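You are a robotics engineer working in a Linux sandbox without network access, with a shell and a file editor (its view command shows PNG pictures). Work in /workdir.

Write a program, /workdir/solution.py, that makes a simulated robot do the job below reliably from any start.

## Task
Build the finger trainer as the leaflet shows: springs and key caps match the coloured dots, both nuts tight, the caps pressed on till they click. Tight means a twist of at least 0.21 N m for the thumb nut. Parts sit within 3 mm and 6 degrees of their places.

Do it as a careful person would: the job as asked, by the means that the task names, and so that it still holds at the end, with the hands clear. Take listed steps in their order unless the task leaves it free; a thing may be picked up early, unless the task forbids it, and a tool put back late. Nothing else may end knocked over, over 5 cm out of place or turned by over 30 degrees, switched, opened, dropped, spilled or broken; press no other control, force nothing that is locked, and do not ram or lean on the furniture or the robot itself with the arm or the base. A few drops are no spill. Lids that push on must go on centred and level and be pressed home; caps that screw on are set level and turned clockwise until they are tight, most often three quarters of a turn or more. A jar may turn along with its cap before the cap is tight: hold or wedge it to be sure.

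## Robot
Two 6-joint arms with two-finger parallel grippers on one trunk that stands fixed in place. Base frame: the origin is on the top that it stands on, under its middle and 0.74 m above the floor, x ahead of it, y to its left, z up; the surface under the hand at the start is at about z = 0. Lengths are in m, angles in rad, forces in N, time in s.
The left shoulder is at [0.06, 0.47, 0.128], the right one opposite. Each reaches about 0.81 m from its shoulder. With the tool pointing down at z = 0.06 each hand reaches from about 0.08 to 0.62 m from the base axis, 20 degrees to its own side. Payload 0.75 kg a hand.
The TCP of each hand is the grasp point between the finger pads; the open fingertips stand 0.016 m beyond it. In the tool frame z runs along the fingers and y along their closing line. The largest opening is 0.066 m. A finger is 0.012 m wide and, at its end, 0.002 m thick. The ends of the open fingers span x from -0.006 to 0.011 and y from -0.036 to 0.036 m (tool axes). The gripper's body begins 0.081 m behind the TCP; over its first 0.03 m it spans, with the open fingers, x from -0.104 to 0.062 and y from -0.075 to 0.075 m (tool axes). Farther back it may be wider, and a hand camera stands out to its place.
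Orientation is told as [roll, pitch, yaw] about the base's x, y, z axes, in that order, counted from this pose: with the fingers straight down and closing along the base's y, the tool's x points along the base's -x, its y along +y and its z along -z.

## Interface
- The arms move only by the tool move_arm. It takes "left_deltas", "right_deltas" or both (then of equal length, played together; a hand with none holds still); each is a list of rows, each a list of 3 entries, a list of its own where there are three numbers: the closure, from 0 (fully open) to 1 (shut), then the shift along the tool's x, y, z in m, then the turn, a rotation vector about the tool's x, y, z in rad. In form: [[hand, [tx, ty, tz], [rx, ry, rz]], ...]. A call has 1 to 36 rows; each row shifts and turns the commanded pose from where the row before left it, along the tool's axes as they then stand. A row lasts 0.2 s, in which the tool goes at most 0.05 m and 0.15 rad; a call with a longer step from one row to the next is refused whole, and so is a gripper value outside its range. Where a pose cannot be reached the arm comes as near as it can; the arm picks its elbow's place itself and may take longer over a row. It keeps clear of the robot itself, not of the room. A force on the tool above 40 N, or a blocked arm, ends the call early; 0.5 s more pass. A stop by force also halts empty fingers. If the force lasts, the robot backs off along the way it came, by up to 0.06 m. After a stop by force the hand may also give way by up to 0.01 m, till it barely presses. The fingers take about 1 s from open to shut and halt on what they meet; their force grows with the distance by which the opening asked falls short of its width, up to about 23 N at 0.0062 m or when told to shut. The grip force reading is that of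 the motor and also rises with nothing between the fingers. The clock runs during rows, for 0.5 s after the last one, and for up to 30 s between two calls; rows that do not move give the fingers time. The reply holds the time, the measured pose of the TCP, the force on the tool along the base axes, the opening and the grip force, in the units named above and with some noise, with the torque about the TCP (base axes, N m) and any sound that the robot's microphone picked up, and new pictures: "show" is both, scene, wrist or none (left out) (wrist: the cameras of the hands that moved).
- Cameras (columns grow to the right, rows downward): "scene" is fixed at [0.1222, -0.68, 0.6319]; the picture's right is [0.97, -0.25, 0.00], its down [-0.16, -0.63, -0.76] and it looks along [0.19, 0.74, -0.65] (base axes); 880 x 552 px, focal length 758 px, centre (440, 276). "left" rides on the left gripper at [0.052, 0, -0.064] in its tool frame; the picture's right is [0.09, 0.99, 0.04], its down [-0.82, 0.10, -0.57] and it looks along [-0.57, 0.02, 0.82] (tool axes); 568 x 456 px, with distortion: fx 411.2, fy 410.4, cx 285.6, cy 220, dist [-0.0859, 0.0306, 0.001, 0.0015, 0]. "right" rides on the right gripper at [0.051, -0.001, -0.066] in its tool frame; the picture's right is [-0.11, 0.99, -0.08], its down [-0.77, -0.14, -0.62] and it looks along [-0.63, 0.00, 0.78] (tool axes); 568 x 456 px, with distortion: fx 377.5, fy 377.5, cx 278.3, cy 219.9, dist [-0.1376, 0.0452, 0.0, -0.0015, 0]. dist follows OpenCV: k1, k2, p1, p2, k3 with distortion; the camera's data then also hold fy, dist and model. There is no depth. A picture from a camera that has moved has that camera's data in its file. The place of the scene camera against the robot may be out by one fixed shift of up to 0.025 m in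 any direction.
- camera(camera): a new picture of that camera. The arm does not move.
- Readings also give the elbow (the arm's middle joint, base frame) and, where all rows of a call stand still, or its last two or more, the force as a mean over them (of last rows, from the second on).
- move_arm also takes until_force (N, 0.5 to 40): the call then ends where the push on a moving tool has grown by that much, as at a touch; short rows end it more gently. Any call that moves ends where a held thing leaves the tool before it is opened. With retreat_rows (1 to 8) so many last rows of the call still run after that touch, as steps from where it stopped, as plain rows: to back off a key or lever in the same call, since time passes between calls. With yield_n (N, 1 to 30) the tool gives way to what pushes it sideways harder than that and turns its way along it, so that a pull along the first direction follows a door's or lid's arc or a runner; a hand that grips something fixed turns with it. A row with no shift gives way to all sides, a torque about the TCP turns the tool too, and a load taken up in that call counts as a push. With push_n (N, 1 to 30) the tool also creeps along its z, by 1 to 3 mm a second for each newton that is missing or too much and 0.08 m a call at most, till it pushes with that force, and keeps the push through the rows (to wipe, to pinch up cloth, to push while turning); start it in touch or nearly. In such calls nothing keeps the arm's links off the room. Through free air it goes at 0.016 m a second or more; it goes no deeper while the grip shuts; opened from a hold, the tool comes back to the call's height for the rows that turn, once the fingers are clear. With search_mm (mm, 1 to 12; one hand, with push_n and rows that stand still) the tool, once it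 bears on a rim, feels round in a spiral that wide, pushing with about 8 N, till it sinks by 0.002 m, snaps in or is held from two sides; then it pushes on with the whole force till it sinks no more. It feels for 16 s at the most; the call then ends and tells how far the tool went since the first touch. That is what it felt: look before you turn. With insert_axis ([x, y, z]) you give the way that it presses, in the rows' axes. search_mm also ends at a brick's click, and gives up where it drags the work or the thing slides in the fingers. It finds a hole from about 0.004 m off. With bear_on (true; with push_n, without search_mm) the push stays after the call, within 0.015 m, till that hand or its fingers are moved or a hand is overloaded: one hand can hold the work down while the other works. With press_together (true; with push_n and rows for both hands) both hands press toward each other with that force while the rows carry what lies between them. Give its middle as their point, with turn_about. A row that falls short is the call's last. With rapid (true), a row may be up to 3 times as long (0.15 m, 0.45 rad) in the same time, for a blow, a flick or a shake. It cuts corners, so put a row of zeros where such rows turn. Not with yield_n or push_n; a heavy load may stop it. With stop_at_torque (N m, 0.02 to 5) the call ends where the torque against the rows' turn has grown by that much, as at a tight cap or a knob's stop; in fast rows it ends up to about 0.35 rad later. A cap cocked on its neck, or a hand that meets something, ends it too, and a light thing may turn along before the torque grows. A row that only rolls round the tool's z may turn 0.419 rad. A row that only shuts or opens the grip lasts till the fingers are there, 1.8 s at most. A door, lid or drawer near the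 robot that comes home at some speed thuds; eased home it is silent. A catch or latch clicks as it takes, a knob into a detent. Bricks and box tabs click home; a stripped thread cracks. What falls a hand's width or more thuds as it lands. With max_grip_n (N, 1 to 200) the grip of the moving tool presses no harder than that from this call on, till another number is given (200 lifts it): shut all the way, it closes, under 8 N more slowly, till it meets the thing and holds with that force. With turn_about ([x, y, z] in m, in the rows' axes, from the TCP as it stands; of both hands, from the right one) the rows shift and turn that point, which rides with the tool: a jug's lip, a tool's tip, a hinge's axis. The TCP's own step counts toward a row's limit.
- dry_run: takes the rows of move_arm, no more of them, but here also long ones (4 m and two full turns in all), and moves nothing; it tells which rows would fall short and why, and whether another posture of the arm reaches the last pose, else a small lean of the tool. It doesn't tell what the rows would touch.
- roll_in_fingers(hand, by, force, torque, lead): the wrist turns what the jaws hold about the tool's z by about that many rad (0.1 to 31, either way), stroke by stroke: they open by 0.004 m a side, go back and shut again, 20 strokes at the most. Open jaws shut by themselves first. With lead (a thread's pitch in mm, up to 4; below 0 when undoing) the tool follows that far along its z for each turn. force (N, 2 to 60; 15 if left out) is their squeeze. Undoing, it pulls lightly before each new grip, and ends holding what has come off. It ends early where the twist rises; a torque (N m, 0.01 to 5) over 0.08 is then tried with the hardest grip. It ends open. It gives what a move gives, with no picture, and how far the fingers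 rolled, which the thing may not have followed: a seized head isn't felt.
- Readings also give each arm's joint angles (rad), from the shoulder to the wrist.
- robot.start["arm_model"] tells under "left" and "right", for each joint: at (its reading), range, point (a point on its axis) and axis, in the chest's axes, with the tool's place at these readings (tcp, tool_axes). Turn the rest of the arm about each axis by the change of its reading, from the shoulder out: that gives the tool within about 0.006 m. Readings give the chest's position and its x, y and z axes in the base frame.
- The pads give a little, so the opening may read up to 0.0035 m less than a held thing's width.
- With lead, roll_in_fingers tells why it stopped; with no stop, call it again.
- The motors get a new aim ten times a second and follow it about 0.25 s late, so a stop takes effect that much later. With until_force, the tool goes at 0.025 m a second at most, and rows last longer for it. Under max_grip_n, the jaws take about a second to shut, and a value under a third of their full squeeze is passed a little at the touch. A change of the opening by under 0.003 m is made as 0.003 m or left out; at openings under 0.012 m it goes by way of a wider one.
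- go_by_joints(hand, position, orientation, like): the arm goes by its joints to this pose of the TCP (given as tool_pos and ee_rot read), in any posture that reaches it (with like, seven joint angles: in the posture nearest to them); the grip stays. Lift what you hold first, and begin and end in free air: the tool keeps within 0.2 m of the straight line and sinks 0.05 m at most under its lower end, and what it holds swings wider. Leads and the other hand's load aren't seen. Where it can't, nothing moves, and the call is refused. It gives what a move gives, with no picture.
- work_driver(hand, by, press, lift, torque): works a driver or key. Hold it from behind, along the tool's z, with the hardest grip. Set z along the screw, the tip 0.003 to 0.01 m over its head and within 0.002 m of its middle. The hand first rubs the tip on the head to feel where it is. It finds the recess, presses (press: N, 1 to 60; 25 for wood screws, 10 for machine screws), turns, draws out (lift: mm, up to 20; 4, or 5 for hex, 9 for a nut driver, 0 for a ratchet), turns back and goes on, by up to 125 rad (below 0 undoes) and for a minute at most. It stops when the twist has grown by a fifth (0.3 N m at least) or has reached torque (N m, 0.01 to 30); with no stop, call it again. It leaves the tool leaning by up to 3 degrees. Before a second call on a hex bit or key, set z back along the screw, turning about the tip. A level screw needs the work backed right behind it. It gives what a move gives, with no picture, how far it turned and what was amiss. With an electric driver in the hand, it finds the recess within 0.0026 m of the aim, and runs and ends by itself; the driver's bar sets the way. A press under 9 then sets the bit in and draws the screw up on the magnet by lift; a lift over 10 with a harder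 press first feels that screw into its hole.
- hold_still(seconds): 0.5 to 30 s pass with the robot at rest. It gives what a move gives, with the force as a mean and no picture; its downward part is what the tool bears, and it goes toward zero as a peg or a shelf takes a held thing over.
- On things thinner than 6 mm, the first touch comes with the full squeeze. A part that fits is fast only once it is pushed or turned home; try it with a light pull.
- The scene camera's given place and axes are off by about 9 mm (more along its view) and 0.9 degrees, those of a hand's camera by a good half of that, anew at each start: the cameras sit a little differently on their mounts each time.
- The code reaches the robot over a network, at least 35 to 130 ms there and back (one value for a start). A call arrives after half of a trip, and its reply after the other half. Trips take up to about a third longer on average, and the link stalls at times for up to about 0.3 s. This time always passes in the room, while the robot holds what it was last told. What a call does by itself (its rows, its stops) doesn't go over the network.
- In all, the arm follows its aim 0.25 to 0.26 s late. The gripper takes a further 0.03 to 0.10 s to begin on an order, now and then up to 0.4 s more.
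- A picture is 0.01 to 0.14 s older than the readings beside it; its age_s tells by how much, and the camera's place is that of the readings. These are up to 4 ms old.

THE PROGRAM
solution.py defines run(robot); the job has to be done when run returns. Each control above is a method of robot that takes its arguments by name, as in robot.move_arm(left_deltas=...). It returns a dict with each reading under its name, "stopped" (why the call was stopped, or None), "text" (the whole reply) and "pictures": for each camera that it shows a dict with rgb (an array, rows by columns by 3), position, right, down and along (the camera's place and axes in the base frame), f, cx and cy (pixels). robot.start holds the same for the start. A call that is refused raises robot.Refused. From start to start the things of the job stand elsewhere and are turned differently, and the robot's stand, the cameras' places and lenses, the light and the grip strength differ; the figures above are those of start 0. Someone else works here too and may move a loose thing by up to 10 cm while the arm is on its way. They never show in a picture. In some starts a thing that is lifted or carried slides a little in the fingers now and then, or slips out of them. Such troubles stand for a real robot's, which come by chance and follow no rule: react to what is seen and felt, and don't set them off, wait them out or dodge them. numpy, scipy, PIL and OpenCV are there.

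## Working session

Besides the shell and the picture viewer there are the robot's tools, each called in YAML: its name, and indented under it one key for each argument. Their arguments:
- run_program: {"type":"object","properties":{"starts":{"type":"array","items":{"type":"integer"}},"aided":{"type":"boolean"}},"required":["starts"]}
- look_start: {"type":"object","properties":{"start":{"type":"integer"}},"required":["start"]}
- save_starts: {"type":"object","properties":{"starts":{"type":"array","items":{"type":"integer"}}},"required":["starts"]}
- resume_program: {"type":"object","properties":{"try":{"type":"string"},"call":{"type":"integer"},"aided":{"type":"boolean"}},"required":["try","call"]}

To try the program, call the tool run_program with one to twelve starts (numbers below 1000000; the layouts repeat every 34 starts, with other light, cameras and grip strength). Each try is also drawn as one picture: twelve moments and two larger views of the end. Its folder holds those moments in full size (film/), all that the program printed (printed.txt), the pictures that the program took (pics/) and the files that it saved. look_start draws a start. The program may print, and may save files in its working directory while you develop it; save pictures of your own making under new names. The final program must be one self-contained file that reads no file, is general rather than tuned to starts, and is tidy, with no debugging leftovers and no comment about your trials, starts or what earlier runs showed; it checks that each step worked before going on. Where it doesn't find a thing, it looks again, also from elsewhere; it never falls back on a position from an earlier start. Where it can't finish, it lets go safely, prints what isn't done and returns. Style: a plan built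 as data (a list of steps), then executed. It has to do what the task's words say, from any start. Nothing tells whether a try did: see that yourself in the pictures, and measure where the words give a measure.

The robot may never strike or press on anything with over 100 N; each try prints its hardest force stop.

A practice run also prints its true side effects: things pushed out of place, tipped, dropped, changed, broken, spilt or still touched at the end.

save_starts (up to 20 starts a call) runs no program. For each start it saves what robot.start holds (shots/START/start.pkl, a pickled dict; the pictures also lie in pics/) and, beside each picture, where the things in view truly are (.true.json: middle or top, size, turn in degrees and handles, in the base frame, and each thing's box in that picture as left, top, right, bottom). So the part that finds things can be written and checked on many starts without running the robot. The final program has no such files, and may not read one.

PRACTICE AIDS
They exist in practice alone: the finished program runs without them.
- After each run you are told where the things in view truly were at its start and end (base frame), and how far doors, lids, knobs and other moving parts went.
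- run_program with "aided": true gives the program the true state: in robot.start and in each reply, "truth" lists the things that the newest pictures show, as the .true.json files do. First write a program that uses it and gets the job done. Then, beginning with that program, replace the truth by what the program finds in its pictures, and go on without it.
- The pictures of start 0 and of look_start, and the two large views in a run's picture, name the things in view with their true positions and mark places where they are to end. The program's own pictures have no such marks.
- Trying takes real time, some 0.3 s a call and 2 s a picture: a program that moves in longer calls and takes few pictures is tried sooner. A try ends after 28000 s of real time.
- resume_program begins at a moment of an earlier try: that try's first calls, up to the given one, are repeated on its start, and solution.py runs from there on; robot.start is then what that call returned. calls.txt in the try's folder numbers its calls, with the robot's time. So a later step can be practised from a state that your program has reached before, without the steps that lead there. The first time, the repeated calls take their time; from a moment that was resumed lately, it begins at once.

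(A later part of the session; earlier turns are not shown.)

View /workdir/view/a.png

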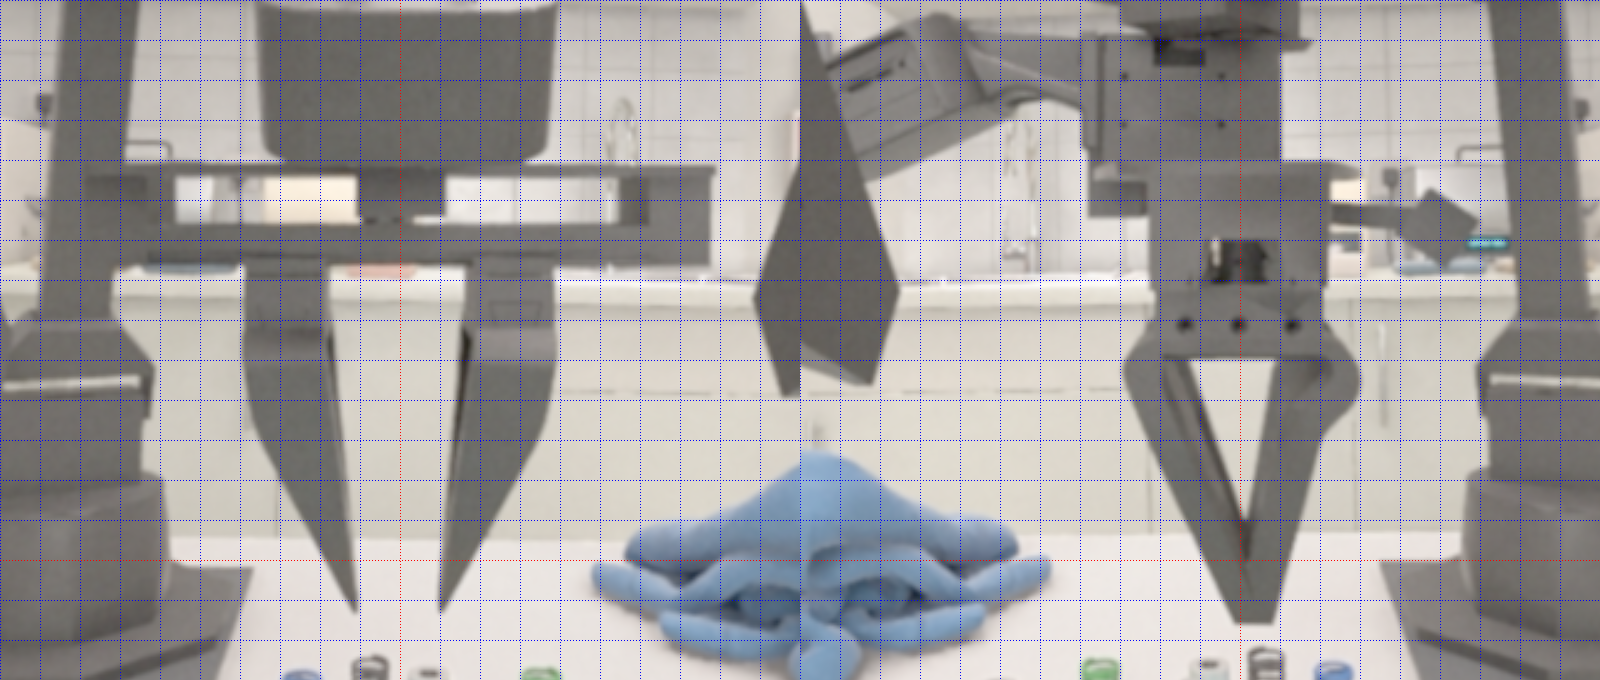

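View /workdir/view/b.png

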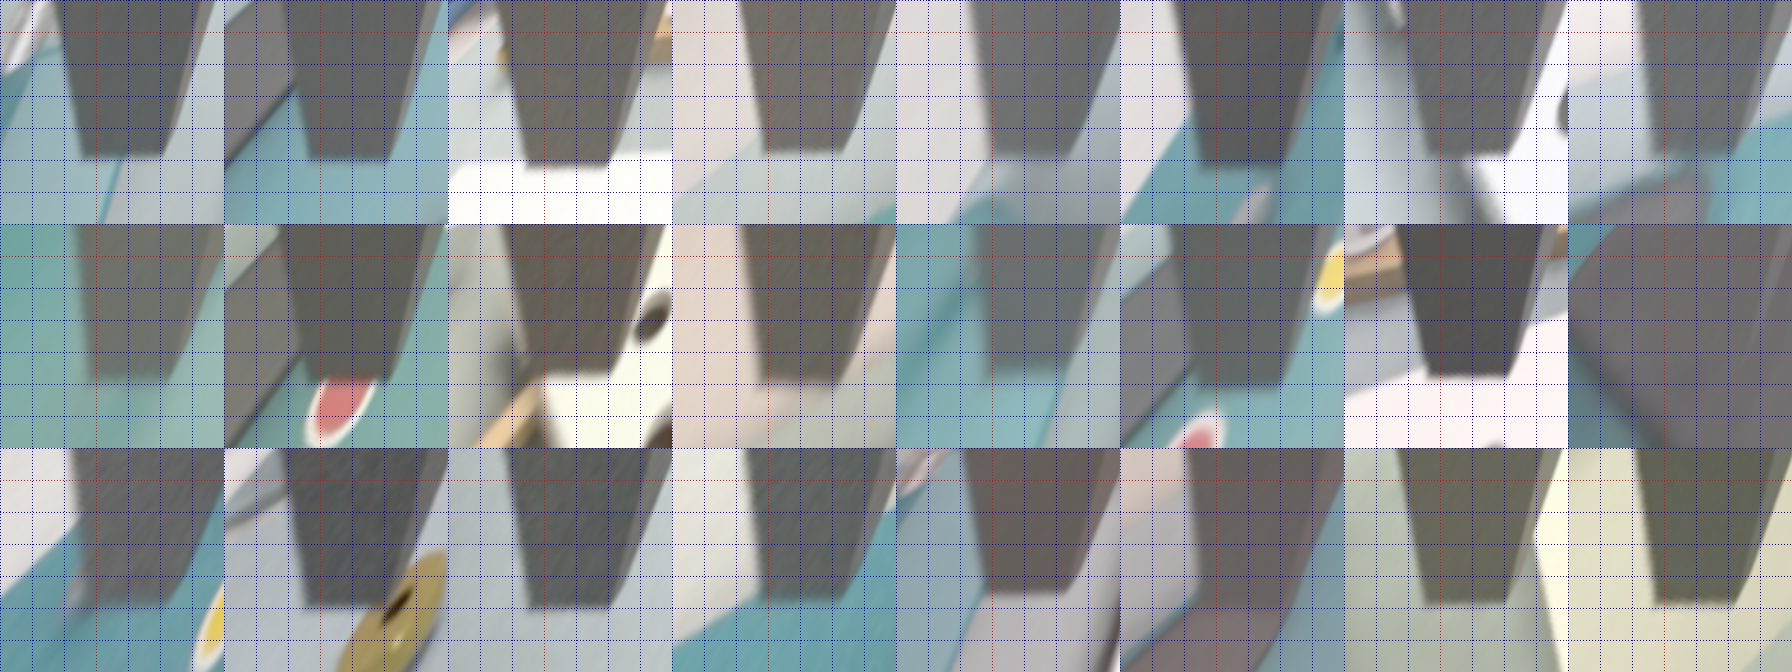

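```bash
cd /workdir && ls && ls dev src runs && cat src/a_geometry.py src/b_view.py
```

```text
dev
pics
runs
shots
solution.py
src
start0
view
dev:
cal.pkl
cam.py
finger.py
finger2.py
geo.py
kfit.py
kfit2.py
kin.py
load.py
mont.py
poses.pkl
truth.py

runs:
003_start0
004_start0
004_start12
004_start18
005_start12
006_start12
006_start13
006_start16
006_start21
006_start3
006_start7
007_start12

src:
a_geometry.py
b_view.py
"""Builds the finger trainer with two soft arms and their hand cameras.

Each arm first calibrates itself on the trainer's base. Parts are found by
fitting their outlines to pictures, moved along grasps that are checked against
a model of the table, and looked at again once they are in place.
"""
import functools
import itertools
from dataclasses import dataclass, field, replace

import cv2
import numpy as np
from scipy import ndimage

MM = 0.001
DEG = np.pi / 180
UP = np.array([0.0, 0.0, 1.0])


class Trouble(Exception):
    """A step did not work out; the plan decides whether to try it again."""


# ---------------------------------------------------------------- geometry

def turn(vector):
    return cv2.Rodrigues(np.asarray(vector, float))[0]


def about_x(angle):
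    c, s = np.cos(angle), np.sin(angle)
    return np.array([[1, 0, 0], [0, c, -s], [0, s, c]])


def about_y(angle):
    c, s = np.cos(angle), np.sin(angle)
    return np.array([[c, 0, s], [0, 1, 0], [-s, 0, c]])


def about_z(angle):
    c, s = np.cos(angle), np.sin(angle)
    return np.array([[c, -s, 0], [s, c, 0], [0, 0, 1]])


def frame(rotation=None, origin=(0, 0, 0)):
    pose = np.eye(4)
    if rotation is not None:
        pose[:3, :3] = rotation
    pose[:3, 3] = origin
    return pose


def invert(pose):
    return frame(pose[:3, :3].T, -pose[:3, 3] @ pose[:3, :3])


def apply(pose, points):
    return np.asarray(points, float) @ pose[:3, :3].T + pose[:3, 3]


def shifted(pose, shift):
    return frame(pose[:3, :3], pose[:3, 3] + shift)


def nudged(pose, step):
    """The pose turned by step[:3] and shifted by step[3:], in its own axes."""
    return pose @ frame(turn(step[:3]), step[3:6])


def step_to(pose, goal):
    """The step that nudged() needs to take the pose to the goal."""
    change = invert(pose) @ goal
    return np.r_[cv2.Rodrigues(change[:3, :3].copy())[0].ravel(), change[:3, 3]]


def length(vectors):
    return np.sqrt(np.sum(np.square(vectors), -1))


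def unit(vectors):
    return vectors / (length(vectors)[..., None] + 1e-12)


def angle_between(a, b):
    return np.arccos(np.clip(unit(a) @ unit(b), -1, 1))


def along(axis, origin=(0, 0, 0)):
    """A pose with the given z axis and a level y axis."""
    return frame(about_z(np.arctan2(axis[1], axis[0])) @ about_y(angle_between(axis, UP)), origin)


def lattice(*ranges):
    return np.stack(np.meshgrid(*ranges, indexing="ij"), -1).astype(float)


# -------------------------------------------------------------- kinematics

JOINTS = [0, 1, 3, 4, 5, 6]


class Linkage:
    """Closed-form kinematics of one arm, measured off the robot's arm model."""

    def __init__(self, model, chest):
        point, axis = np.array(model["point"]), np.array(model["axis"])
        self.shoulder = point[1] + chest
        self.upper = length(point[3] - point[1])
        self.fore = length(point[5] - point[3])
        self.hand = length(model["tcp"] - point[5])
        self.crook = np.arctan2(np.cross(UP, point[3] - point[1]) @ axis[1], point[3, 2] - point[1, 2]) - model["at"][1]
        self.low, self.high = np.array(model["range"])[JOINTS].T

    def chain(self, q):
        """The tool's pose, and each joint's axis and a point on it."""
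        r2 = about_z(q[0]) @ about_y(q[1] + self.crook)
        r3 = r2 @ about_y(q[2] - self.crook)
        r5 = r3 @ about_z(q[3]) @ about_y(q[4])
        elbow = self.shoulder + self.upper * r2[:, 2]
        wrist = elbow + self.fore * r3[:, 2]
        axes = np.array([UP, r2[:, 1], r2[:, 1], r3[:, 2], r5[:, 1], r5[:, 2]])
        points = np.array([self.shoulder, self.shoulder, elbow, wrist, wrist, wrist])
        return frame(r5 @ about_z(q[5]), wrist + self.hand * r5[:, 2]), axes, points

    def pose(self, q):
        return self.chain(q)[0]

    def jacobian(self, q, point):
        """Turn and shift of a point on the tool for each joint, in base axes."""
        _, axes, points = self.chain(q)
        return np.c_[axes, np.cross(axes, point - points)].T

    def wrist(self, pose):
        return pose[:3, 3] - self.hand * pose[:3, 2] - self.shoulder

    def spare_reach(self, pose):
        return self.upper + self.fore - length(self.wrist(pose))

    def joints(self, pose):
        wrist = self.wrist(pose)
        cosine = (wrist @ wrist - self.upper ** 2 - self.fore ** 2) / (2 * self.upper * self.fore)
        bend = np.arccos(np.clip(cosine, -1, 1))
        swing = np.arctan2(wrist[1], wrist[0])
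        lift = (np.arctan2(length(wrist[:2]), wrist[2])
                - np.arctan2(self.fore * np.sin(bend), self.upper + self.fore * np.cos(bend)))
        rest = (about_z(swing) @ about_y(lift + bend)).T @ pose[:3, :3]
        return np.array([swing, lift - self.crook, bend + self.crook, np.arctan2(rest[1, 2], rest[0, 2]),
                         np.arccos(np.clip(rest[2, 2], -1, 1)), np.arctan2(rest[2, 1], -rest[2, 0])])


# ---------------------------------------------------------------- pictures

# Sections through one finger: z, from x, to x, and its outer face's distance from the pad.
FINGER = np.array([[16, -2, 8, 1.5], [-26, -20, 21, 19], [-44, -27, 31, 25], [-62, -22, 23, 25]]) * MM


def finger_corners(opening, side):
    """Four corners for each section of a finger, in the tool's frame."""
    z, low, high, thick = FINGER.T
    inner, outer = side * (opening / 2 + 0 * z), side * (opening / 2 + thick)
    return np.stack([np.c_[x, y, z] for x, y in ((low, inner), (high, inner), (high, outer), (low, outer))], 1)


class View:
    """A hand camera's picture with the pose from which it was taken."""

    def __init__(self, picture, pose, mount, opening):
        self.pixels = cv2.GaussianBlur(np.asarray(picture["rgb"], np.float32), (0, 0), 0.7)
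        self.pose = pose
        self.focal = np.array([picture["f"], picture.get("fy", picture["f"])])
        self.centre = np.array([picture["cx"], picture["cy"]])
        self.distortion = np.asarray(picture.get("dist", np.zeros(5)), float)
        self.free = np.ones(self.pixels.shape[:2], np.uint8)
        for side in (-1, 1):
            corners = finger_corners(opening, side)[:3]
            outline = np.concatenate([corners[:-1] + share * np.diff(corners, axis=0) for share in np.linspace(0, 1, 8)])
            hull = cv2.convexHull(self.project(apply(pose @ invert(mount), outline.reshape(-1, 3))).astype(np.int32))
            cv2.fillConvexPoly(self.free, hull, 0)
        self.free = cv2.erode(self.free, np.ones((7, 7)), borderValue=0)

    @property
    def eye(self):
        return self.pose[:3, 3]

    def project(self, points):
        seen = (points - self.eye) @ self.pose[:3, :3]
        flat = seen[..., :2] / np.maximum(seen[..., 2], length(seen[..., :2]) / 1.6 + 1e-9)[..., None]
        x, y = flat[..., 0], flat[..., 1]
        k1, k2, p1, p2, k3 = self.distortion
        r = x * x + y * y
        bulge = 1 + r * (k1 + r * (k2 + r * k3))
        bent = np.stack([x * bulge + 2 * p1 * x * y + p2 * (r + 2 * x * x),
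                         y * bulge + 2 * p2 * x * y + p1 * (r + 2 * y * y)], -1)
        return bent * self.focal + self.centre

    def sample(self, uv, image=None):
        """Values of the picture, or of an image like it, at pixel positions."""
        image = self.pixels if image is None else image
        flat = uv.reshape(-1, 2).astype(np.float32)
        padded = np.resize(flat, (len(flat) // 512 + 1, 512, 2))
        values = cv2.remap(image, padded, None, cv2.INTER_LINEAR, borderMode=cv2.BORDER_REPLICATE)
        return values.reshape(-1, *image.shape[2:])[:len(flat)].reshape(uv.shape[:-1] + image.shape[2:])

    def shows(self, uv):
        return self.sample(uv, self.free) > 0

    def normals(self, points, tangents):
        """Pixel positions of edge points, and the directions that lead out of the shape there."""
        uv = self.project(points)
        way = unit(self.project(points + 1e-4 * tangents) - uv)
        return uv, np.stack([-way[..., 1], way[..., 0]], -1)

    def find_edges(self, uv, normals, signs, reach):
        """Offsets to the nearest strong edges, whether there is one, and whether it could be seen."""
        steps = np.arange(-reach - 1, reach + 1.01, 0.5)
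        lines = uv[:, None] + normals[:, None] * steps[:, None]
        colours = self.sample(lines)
        drop = colours[:, :-2] - colours[:, 2:]
        strength = np.where(signs[:, None] == 0, length(drop), signs[:, None] * drop.sum(2) / np.sqrt(3))
        middle = strength[:, 1:-1]
        peaks = (middle >= strength[:, :-2]) & (middle > strength[:, 2:]) & (middle > 3.5) & self.shows(lines[:, 2:-2])
        merit = peaks * np.sqrt(np.abs(middle)) * np.exp(-0.5 * (steps[2:-2] / reach) ** 2)
        rows, best = np.arange(len(uv)), merit.argmax(1)
        before, top, after = (strength[rows, best + i] for i in range(3))
        found = peaks[rows, best]
        offsets = steps[best + 2] + 0.25 * (before - after) / np.minimum(before - 2 * top + after, -1e-6)
        visible = self.shows(uv)
        return offsets * found, found & visible, visible


# An outline is an array with a row for each edge point: its place, its tangent (anticlockwise as the
# eye sees the shape) and a sign: 1 where the inside is brighter, -1 where darker, 0 where unknown.

def circle(centre, radius, sign=0, count=24):
    angles = (np.arange(count) + 0.5) * 2 * np.pi / count
    c, s, zero = np.cos(angles), np.sin(angles), np.zeros(count)
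    return np.c_[centre + radius * np.c_[c, s, zero], -s, c, zero, zero + sign]


def line(start, end, sign=0, count=12):
    start, end = np.asarray(start, float), np.asarray(end, float)
    shares = (np.arange(count)[:, None] + 0.5) / count
    return np.c_[start + shares * (end - start), np.tile(np.r_[unit(end - start), sign], (count, 1))]


def far_side(outline, eye):
    """The points of a level outline at which the wall under it is turned away from the eye."""
    return outline[np.sum(np.cross(outline[:, 3:6], UP) * (eye - outline[:, :3]), 1) < 0]


@dataclass
class Fit:
    pose: np.ndarray
    information: np.ndarray
    support: float
    points: int


def fit_pose(outline_from, guess, spread, views, reaches=(6, 4, 3, 2, 2), hidden=None):
    """Draws a shape's outline onto the edges in the views.

    spread holds the standard deviations of the guess in its own axes (turn, then shift), or a covariance.
    hidden(points, eye) tells which points lie behind other things.
    """
    spread = np.asarray(spread, float)
    prior = np.diag(spread ** -2) if spread.ndim == 1 else np.linalg.inv(spread)
    pose = guess
    for reach in reaches:
        slopes, offsets, count = [np.zeros((0, 6))], [np.zeros(0)], 0
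        for view in views:
            outline = outline_from(apply(invert(pose), view.eye))
            if hidden:
                outline = outline[~hidden(apply(pose, outline[:, :3]), view.eye)]
            if not len(outline):
                continue
            points = apply(pose, outline[:, :3])
            uv, normals = view.normals(points, outline[:, 3:6] @ pose[:3, :3].T)
            offset, found, visible = view.find_edges(uv, normals, outline[:, 6], reach)
            moved = view.project(points[:, None] + 1e-5 * pose[:3, :3].T) - uv[:, None]
            slope = np.sum(moved * normals[:, None], 2) / 1e-5
            slopes.append(np.c_[np.cross(outline[:, :3], slope), slope][found])
            offsets.append(offset[found])
            count += visible.sum()
        slopes, offsets = np.concatenate(slopes), np.concatenate(offsets)
        step, pull = np.zeros(6), prior @ step_to(pose, guess)
        for width in np.geomspace(reach / 2, 0.3 + reach / 8, 5):
            weights = 1 / (1 + ((offsets - slopes @ step) / width) ** 2)
            information = slopes.T @ (slopes * weights[:, None])
            step = np.linalg.solve(information + prior, slopes.T @ (weights * offsets) + pull)
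        pose = nudged(pose, step)
    hits = np.sum(np.abs(offsets - slopes @ step) < 1.0)
    return Fit(pose, information, hits / max(count, 1), int(count))
```

```bash
cd /workdir && cat dev/kin.py dev/cam.py dev/geo.py dev/load.py dev/truth.py dev/mont.py
```

```text
import numpy as np, time, pickle, os
from scipy.spatial.transform import Rotation as Rot
R0=np.diag([-1.,1,-1])
def Rof(rpy): return Rot.from_euler('xyz',rpy).as_matrix()@R0
def rx(a): c,s=np.cos(a),np.sin(a);return np.array([[1,0,0],[0,c,-s],[0,s,c]])
def ry(a): c,s=np.cos(a),np.sin(a);return np.array([[c,0,s],[0,1,0],[-s,0,c]])
def rz(a): c,s=np.cos(a),np.sin(a);return np.array([[c,-s,0],[s,c,0],[0,0,1]])
SIDE={'left':1,'right':-1}
def fk(n,q7):
    s=SIDE[n];q=np.array(q7)[[0,1,3,4,5,6]]
    p=np.array([0.06,0.47*s,0.128]);R=rz(-s*q[0])@ry(q[1])
    p=p+R@[0.06,0,0.3];R=R@ry(q[2])
    p=p+R@[0,0,0.3];R=R@rz(-s*q[3])@ry(q[4])@rz(-s*q[5])
    return p+R@[0,0,0.1997],R
def ik(n,p,R):
    s=SIDE[n]
    w=p-R[:,2]*0.1997-[0.06,0.47*s,0.128]
    a=np.arctan2(w[1],w[0]);r=np.hypot(w[0],w[1]);d=np.linalg.norm(w)
    L1=np.hypot(.06,.3);L2=.3;o=np.arctan2(.06,.3)
    c=(d*d-L1*L1-L2*L2)/(2*L1*L2)
    if abs(c)>1: return None
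    e=np.arccos(c)
    q2=np.arctan2(r,w[2])-np.arctan2(L2*np.sin(e),L1+L2*c)-o;q3=e+o
    M=(rz(a)@ry(q2+q3)).T@R
    q5=np.arccos(M[2,2]);q4=np.arctan2(M[1,2],M[0,2]);q6=np.arctan2(M[2,1],-M[2,0])
    return np.array([-s*a,q2,0,q3,-s*q4,q5,-s*q6])
def wd(n,p,R): return np.linalg.norm(p-R[:,2]*0.1997-[0.06,0.47*SIDE[n],0.128])
def ori(yaw,pitch=0): return rz(np.radians(yaw))@ry(np.radians(pitch))@R0
LOG=[]
class Arm:
    def __init__(s,robot,n):
        s.r=robot;s.n=n;s.take(robot.start);s.cp=s.p.copy();s.cR=s.R.copy();s.g=0
    def take(s,o):
        s.p=np.array(o[s.n+'_tool_pos']);s.R=Rof(o[s.n+'_ee_rot']);s.o=o
    def go(s,p,R,g=None,show=None,nmin=1,still=0,**kw):
        if g is not None: s.g=g
        p=np.array(p,float)
        if wd(s.n,p,R)>0.598: log('skip',p,wd(s.n,p,R));return
        rv=Rot.from_matrix(s.cR.T@R).as_rotvec()
        n=int(max(nmin,np.ceil(np.linalg.norm(p-s.cp)/0.03),np.ceil(np.linalg.norm(rv)/0.14)))
        rows=[];Rc=s.cR
        for i in range(n):
            rows.append([s.g,list(Rc.T@(p-s.cp)/n),list(rv/n)]);Rc=Rc@Rot.from_rotvec(rv/n).as_matrix()
        rows+=[[s.g,[0,0,0],[0,0,0]]]*still
        if show: kw['show']=show
        t=time.time()
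        o=s.r.move_arm(**{s.n+'_deltas':rows},**kw)
        s.cp=p;s.cR=R;s.take(o)
        log(s.n[0],(p*1e3).round(1),'err',((s.p-p)*1e3).round(1),np.degrees(Rot.from_matrix(s.R@R.T).as_rotvec()).round(1),'dq',((np.array(o[s.n+'_joint angles'])-ik(s.n,p,R))*1e3).round(0)[[0,1,3,4,5,6]],'F',o[s.n+'_ft_force'],o['clock'],'%.1f'%(time.time()-t),o['stopped'])
        LOG.append((s.n,p,R,o))
        return o
def log(*a):
    with open('log.txt','a') as f: print(*a,file=f)
import numpy as np, cv2, pickle
class View:
    def __init__(s,pic):
        s.rgb=pic['rgb'];s.p=np.array(pic['position'],float)
        R=np.array([pic['right'],pic['down'],pic['along']],float).T
        u,_,v=np.linalg.svd(R);s.R=u@v
        s.K=np.array([[pic['f'],0,pic['cx']],[0,pic.get('fy',pic['f']),pic['cy']],[0,0,1.]]);s.dist=np.array(pic.get('dist',np.zeros(5)),float)
    def proj(s,P,R=None,p=None):
        R=s.R if R is None else R;p=s.p if p is None else p
        c=(np.asarray(P)-p)@R;z=np.maximum(c[...,2],1e-3)
        x=np.clip(c[...,0]/z,-1.5,1.5);y=np.clip(c[...,1]/z,-1.5,1.5);r=x*x+y*y
        k1,k2,p1,p2,k3=s.dist;g=1+r*(k1+r*(k2+r*k3))
        return np.stack([(x*g+2*p1*x*y+p2*(r+2*x*x))*s.K[0,0]+s.K[0,2],(y*g+p1*(r+2*y*y)+2*p2*x*y)*s.K[1,1]+s.K[1,2]],-1)
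    def rays(s,uv):
        u=cv2.undistortPoints(np.asarray(uv,float).reshape(-1,1,2),s.K,s.dist)[:,0]
        d=np.c_[u,np.ones(len(u))]@s.R.T
        return d/np.linalg.norm(d,axis=1)[:,None]
    def plane(s,uv,z):
        d=s.rays(uv);return s.p+d*((z-s.p[2])/d[:,2])[:,None]
def views(run):
    return [(n,o,View(o['pictures'][n])) for n,p,R,o in pickle.load(open(f'/workdir/runs/{run}/log.pkl','rb')) if n in o.get('pictures',{})]
import sys; sys.path.insert(0,'/workdir/dev')
from kin import *;from cam import *;from mont import mont
from scipy.optimize import least_squares
from scipy import ndimage as ni
G0=dict(du=32,dv=-12,r_out=6.4,pz=8.7,pr=4.05,sr=3.2,sz=57.2,su0=-108,su1=108,sv0=21,sv1=21,oz=-1.2,ou0=-123.5,ou1=124,ov0=-54.4,ov1=54.4,
        **{f'pu{i}':32*(i-2) for i in range(5)},**{f'pv{i}':v for i,v in enumerate((11,26,32,28,18))},d0=0)
def circ(c,r,n):
    a=np.arange(n)*2*np.pi/n
    return np.array(c)+r*np.c_[np.cos(a),np.sin(a),0*a],np.c_[-np.sin(a),np.cos(a),0*a]
def model(G):
    F=[]
    for i in range(5):
        F.append((*circ([G['d0']+G['du']*(i-2),G['dv'],0],G['r_out'],20),1))
    for i in range(5):
        F.append((*circ([G[f'pu{i}'],G[f'pv{i}'],G['pz']],G['pr'],20),1))
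    for i in range(2): F.append((*circ([G[f'su{i}'],G[f'sv{i}'],G['sz']],G['sr'],20),0))
    for a,b in (((-108,G['ov0']),(108,G['ov0'])),((G['ou1'],-40),(G['ou1'],40)),((108,G['ov1']),(-108,G['ov1'])),((G['ou0'],40),(G['ou0'],-40))):
        a=np.r_[a,G['oz']];b=np.r_[b,G['oz']];t=np.linspace(0,1,20)[:,None]
        F.append((a+(b-a)*t,np.tile((b-a)/np.linalg.norm(b-a),(20,1)),0))
    return np.concatenate([f[0] for f in F])/1e3,np.concatenate([f[1] for f in F]),np.concatenate([[f[2]]*20 for f in F])
def edges(img,uv,n,pol,L,dark):
    t=np.arange(-L-1,L+1.01,.5);q=(uv[:,None]+n[:,None]*t[:,None]).astype(np.float32)
    c=cv2.remap(img,q[...,0],q[...,1],cv2.INTER_LINEAR);d=(c[:,2:]-c[:,:-2])
    m=np.where(pol[:,None]==0,np.linalg.norm(d,axis=2),-d.sum(2)/1.7*pol[:,None])
    pk=(m[:,1:-1]>=m[:,:-2])&(m[:,1:-1]>m[:,2:]);tt=t[2:-2]
    k=np.argmax(pk*m[:,1:-1]*np.exp(-.5*(tt/L)**2),1);i=np.arange(len(k))
    a,b,e=m[i,k],m[i,k+1],m[i,k+2]
    off=tt[k]+.25*(a-e)/np.minimum(a-2*b+e,-1e-6)
    bad=cv2.remap(dark,q[...,0],q[...,1],cv2.INTER_NEAREST,borderValue=1).max(1)>0
    return off,pk[i,k]&(b>5)&~bad
def pose(x,R,p): return R@Rot.from_rotvec(x[:3]).as_matrix(),p+x[3:6]
def match(v,M,L):
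    P,T,pol=M;uv=v.proj(P);t=v.proj(P+T*1e-4)-uv;t/=np.linalg.norm(t,axis=1)[:,None]+1e-12;n=np.c_[-t[:,1],t[:,0]]
    off,ok=edges(v.img,uv,n,pol,L,v.dark)
    N=np.c_[T[:,1],-T[:,0],0*T[:,0]]
    ok[200:]&=(((v.p-P)*N).sum(1)<0)[200:]
    return uv+n*np.where(ok,off,0)[:,None],n,ok
def prep(run):
    V=views(run);b=[t for t in V[0][1]['truth'] if t['name']=='trainer base'][0];s=b['size'][0]/.25
    Rb=rz(np.radians(b['yaw']));pb=np.array([*b['centre'][:2],b['foot_top_z'][0]+.02*s]);out=[]
    for n in SIDE:
        mx=np.percentile([v.rgb.max(2) for m,o,v in V if m==n],80,axis=0)
        dark=cv2.dilate((mx<85).astype(np.uint8),np.ones((7,7)))
        for m,o,v in V:
            if m!=n: continue
            v.n=n;v.o=o;v.R0,v.p0=v.R,v.p;v.s=s;v.Rb=Rb;v.pb=pb;v.run=run
            v.R=Rb.T@v.R;v.p=Rb.T@(v.p-pb)/s;v.dark=dark;v.img=cv2.GaussianBlur(v.rgb.astype(np.float32),(0,0),.6)
            g=np.stack(np.meshgrid(np.arange(-150,150,.5),np.arange(-90,70,.5)),-1)/1e3
            uv=v.proj(np.concatenate([g,0*g[...,:1]],-1)).astype(np.float32)
            im=cv2.remap(v.img.min(2),uv[...,0],uv[...,1],cv2.INTER_LINEAR,borderMode=cv2.BORDER_REPLICATE)
            A=np.arange(12)*np.pi/6
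            sh=lambda r,a:ni.shift(im,(-r*2*np.sin(a),-r*2*np.cos(a)),order=0)
            sc=np.sort([np.maximum.reduce([sh(r,a) for r in (5,5.6,6.2)])-np.maximum(sh(2.5,a),sh(8.5,a)) for a in A],0)[:4].mean(0)
            ys,xs=np.nonzero((sc==ni.maximum_filter(sc,25))&(sc>25));C=g[ys,xs]
            if len(C)<3: continue
            col=cv2.remap(v.img,uv[ys,xs,0][None],uv[ys,xs,1][None],1)[0]
            ids=[0 if np.ptp(c)<25 else 1 if c.argmax()==2 else 4 if c[0]>1.5*c[2] and c[1]>.6*c[0] else 2 if c.argmax()==1 else 3 for c in col]
            if len(set(ids))<len(ids): continue
            D=np.array([[32*(i-2),-12,0] for i in ids])/1e3;R,p=v.R,v.p
            r=least_squares(lambda x:np.r_[(v.proj(D,*pose(x,R,p))-uv[ys,xs]).ravel(),x[:3]/.05,x[3:]/.01],np.zeros(6))
            if r.cost>15: continue
            v.R,v.p=pose(r.x,R,p);M=model(G0)
            for L in (8,6,4,3,2):
                e,nn,ok=match(v,M,L);R,p=v.R,v.p
                r=least_squares(lambda x:np.r_[((v.proj(M[0],*pose(x,R,p))-e)*nn).sum(1)[ok],x[:3]/.05,x[3:]/.01],np.zeros(6),loss='cauchy',f_scale=L/4)
                v.R,v.p=pose(r.x,R,p)
            out.append(v)
    return out
if __name__=='__main__':
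    np.set_printoptions(suppress=True,linewidth=200,precision=2)
    V=sum([prep(f'006_start{r}') for r in (12,16,3,21,13,7)],[]);print(len(V))
    G=dict(G0);keys=[k for k in G if k not in ('du','dv','d0')]
    for it in range(10):
        M=model(G);Ms=[model({**G,k:G[k]+.01})[0] for k in keys];H=np.eye(len(keys))*1e-3;gr=np.zeros(len(keys));st=[];rs=[]
        for v in V:
            e,nn,ok=match(v,M,3 if it<4 else 2);f=lambda P,x:((v.proj(P,*pose(x,v.R,v.p))-e)*nn).sum(1)
            z=np.zeros(6);r=f(M[0],z);w=ok/(1+(r/.4)**2)
            A=np.array([(f(M[0],d)-r)/1e-5 for d in np.eye(6)*1e-5]).T;B=np.array([(f(P,z)-r)/.01 for P in Ms]).T
            Ai=np.linalg.inv(A.T@(A*w[:,None])+np.eye(6));AB=A.T@(B*w[:,None]);Ar=A.T@(w*r)
            H+=B.T@(B*w[:,None])-AB.T@Ai@AB;gr+=B.T@(w*r)-AB.T@Ai@Ar;st.append((Ai,AB,Ar));rs.append(np.where(ok,abs(r),np.nan));v.cov=Ai;v.q=np.median(abs(r[ok]));v.cnt=w.sum()
        d=-np.linalg.solve(H,gr)
        for k,x in zip(keys,d): G[k]+=x
        for v,(Ai,AB,Ar) in zip(V,st): v.R,v.p=pose(-Ai@(Ar+AB@d),v.R,v.p)
    print(np.nanmedian(np.array(rs).reshape(len(V),-1,20),axis=(0,2)));print({k:round(float(x),2) for k,x in G.items()})
    ims=[]
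    for v in V[::23][:9]:
        im=v.rgb.copy()
        for u in v.proj(M[0]): cv2.circle(im,tuple(np.round(u).astype(int)),0,(255,0,0))
        ims.append(im)
    mont(ims,'/workdir/view/a.png',3,1)
    for v in V: del v.img,v.dark; v.o={k:x for k,x in v.o.items() if k!='pictures'};v.rgb=None
    pickle.dump(V,open('/workdir/dev/poses.pkl','wb'))
import glob,sys,pickle
sys.path.insert(0,'/workdir/dev')
for _f in sorted(glob.glob('/workdir/src/[a-y]_*.py')): exec(compile(open(_f).read(),_f,'exec'))
from mont import mont
np.set_printoptions(suppress=True,linewidth=200,precision=2)
import json,glob,sys
def truth(s,root='/workdir/shots'):
    out={}
    for c in ('scene','left','right'):
        for t in json.load(open(f'{root}/{s}/pics/000_{c}.true.json'))['things']:
            out[(t['name'],tuple(t.get('centre',t.get('top',[]))))]=t
    return [out[k] for k in sorted(out)]
if __name__=='__main__':
    for s in sys.argv[1:]:
        print('==',s)
        for t in truth(s):
            print({k:v for k,v in t.items() if k!='box'})
import sys,glob
from PIL import Image, ImageDraw
def mont(files,out,cols=3,scale=1.0):
    ims=[Image.open(f).convert('RGB') if isinstance(f,str) else Image.fromarray(f) for f in files]
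    w=int(max(i.width for i in ims)*scale);h=int(max(i.height for i in ims)*scale)
    W=Image.new('RGB',(cols*w,h*((len(ims)+cols-1)//cols)))
    for k,(f,i) in enumerate(zip(files,ims)):
        i=i.resize((int(i.width*scale),int(i.height*scale)),Image.LANCZOS)
        if isinstance(f,str): ImageDraw.Draw(i).text((3,3),f.split('/')[-1][:-4],fill=(255,0,0))
        W.paste(i,((k%cols)*w,(k//cols)*h))
    W.save(out)
if __name__=='__main__':
    mont(sys.argv[4:],sys.argv[1],int(sys.argv[2]),float(sys.argv[3]))
```

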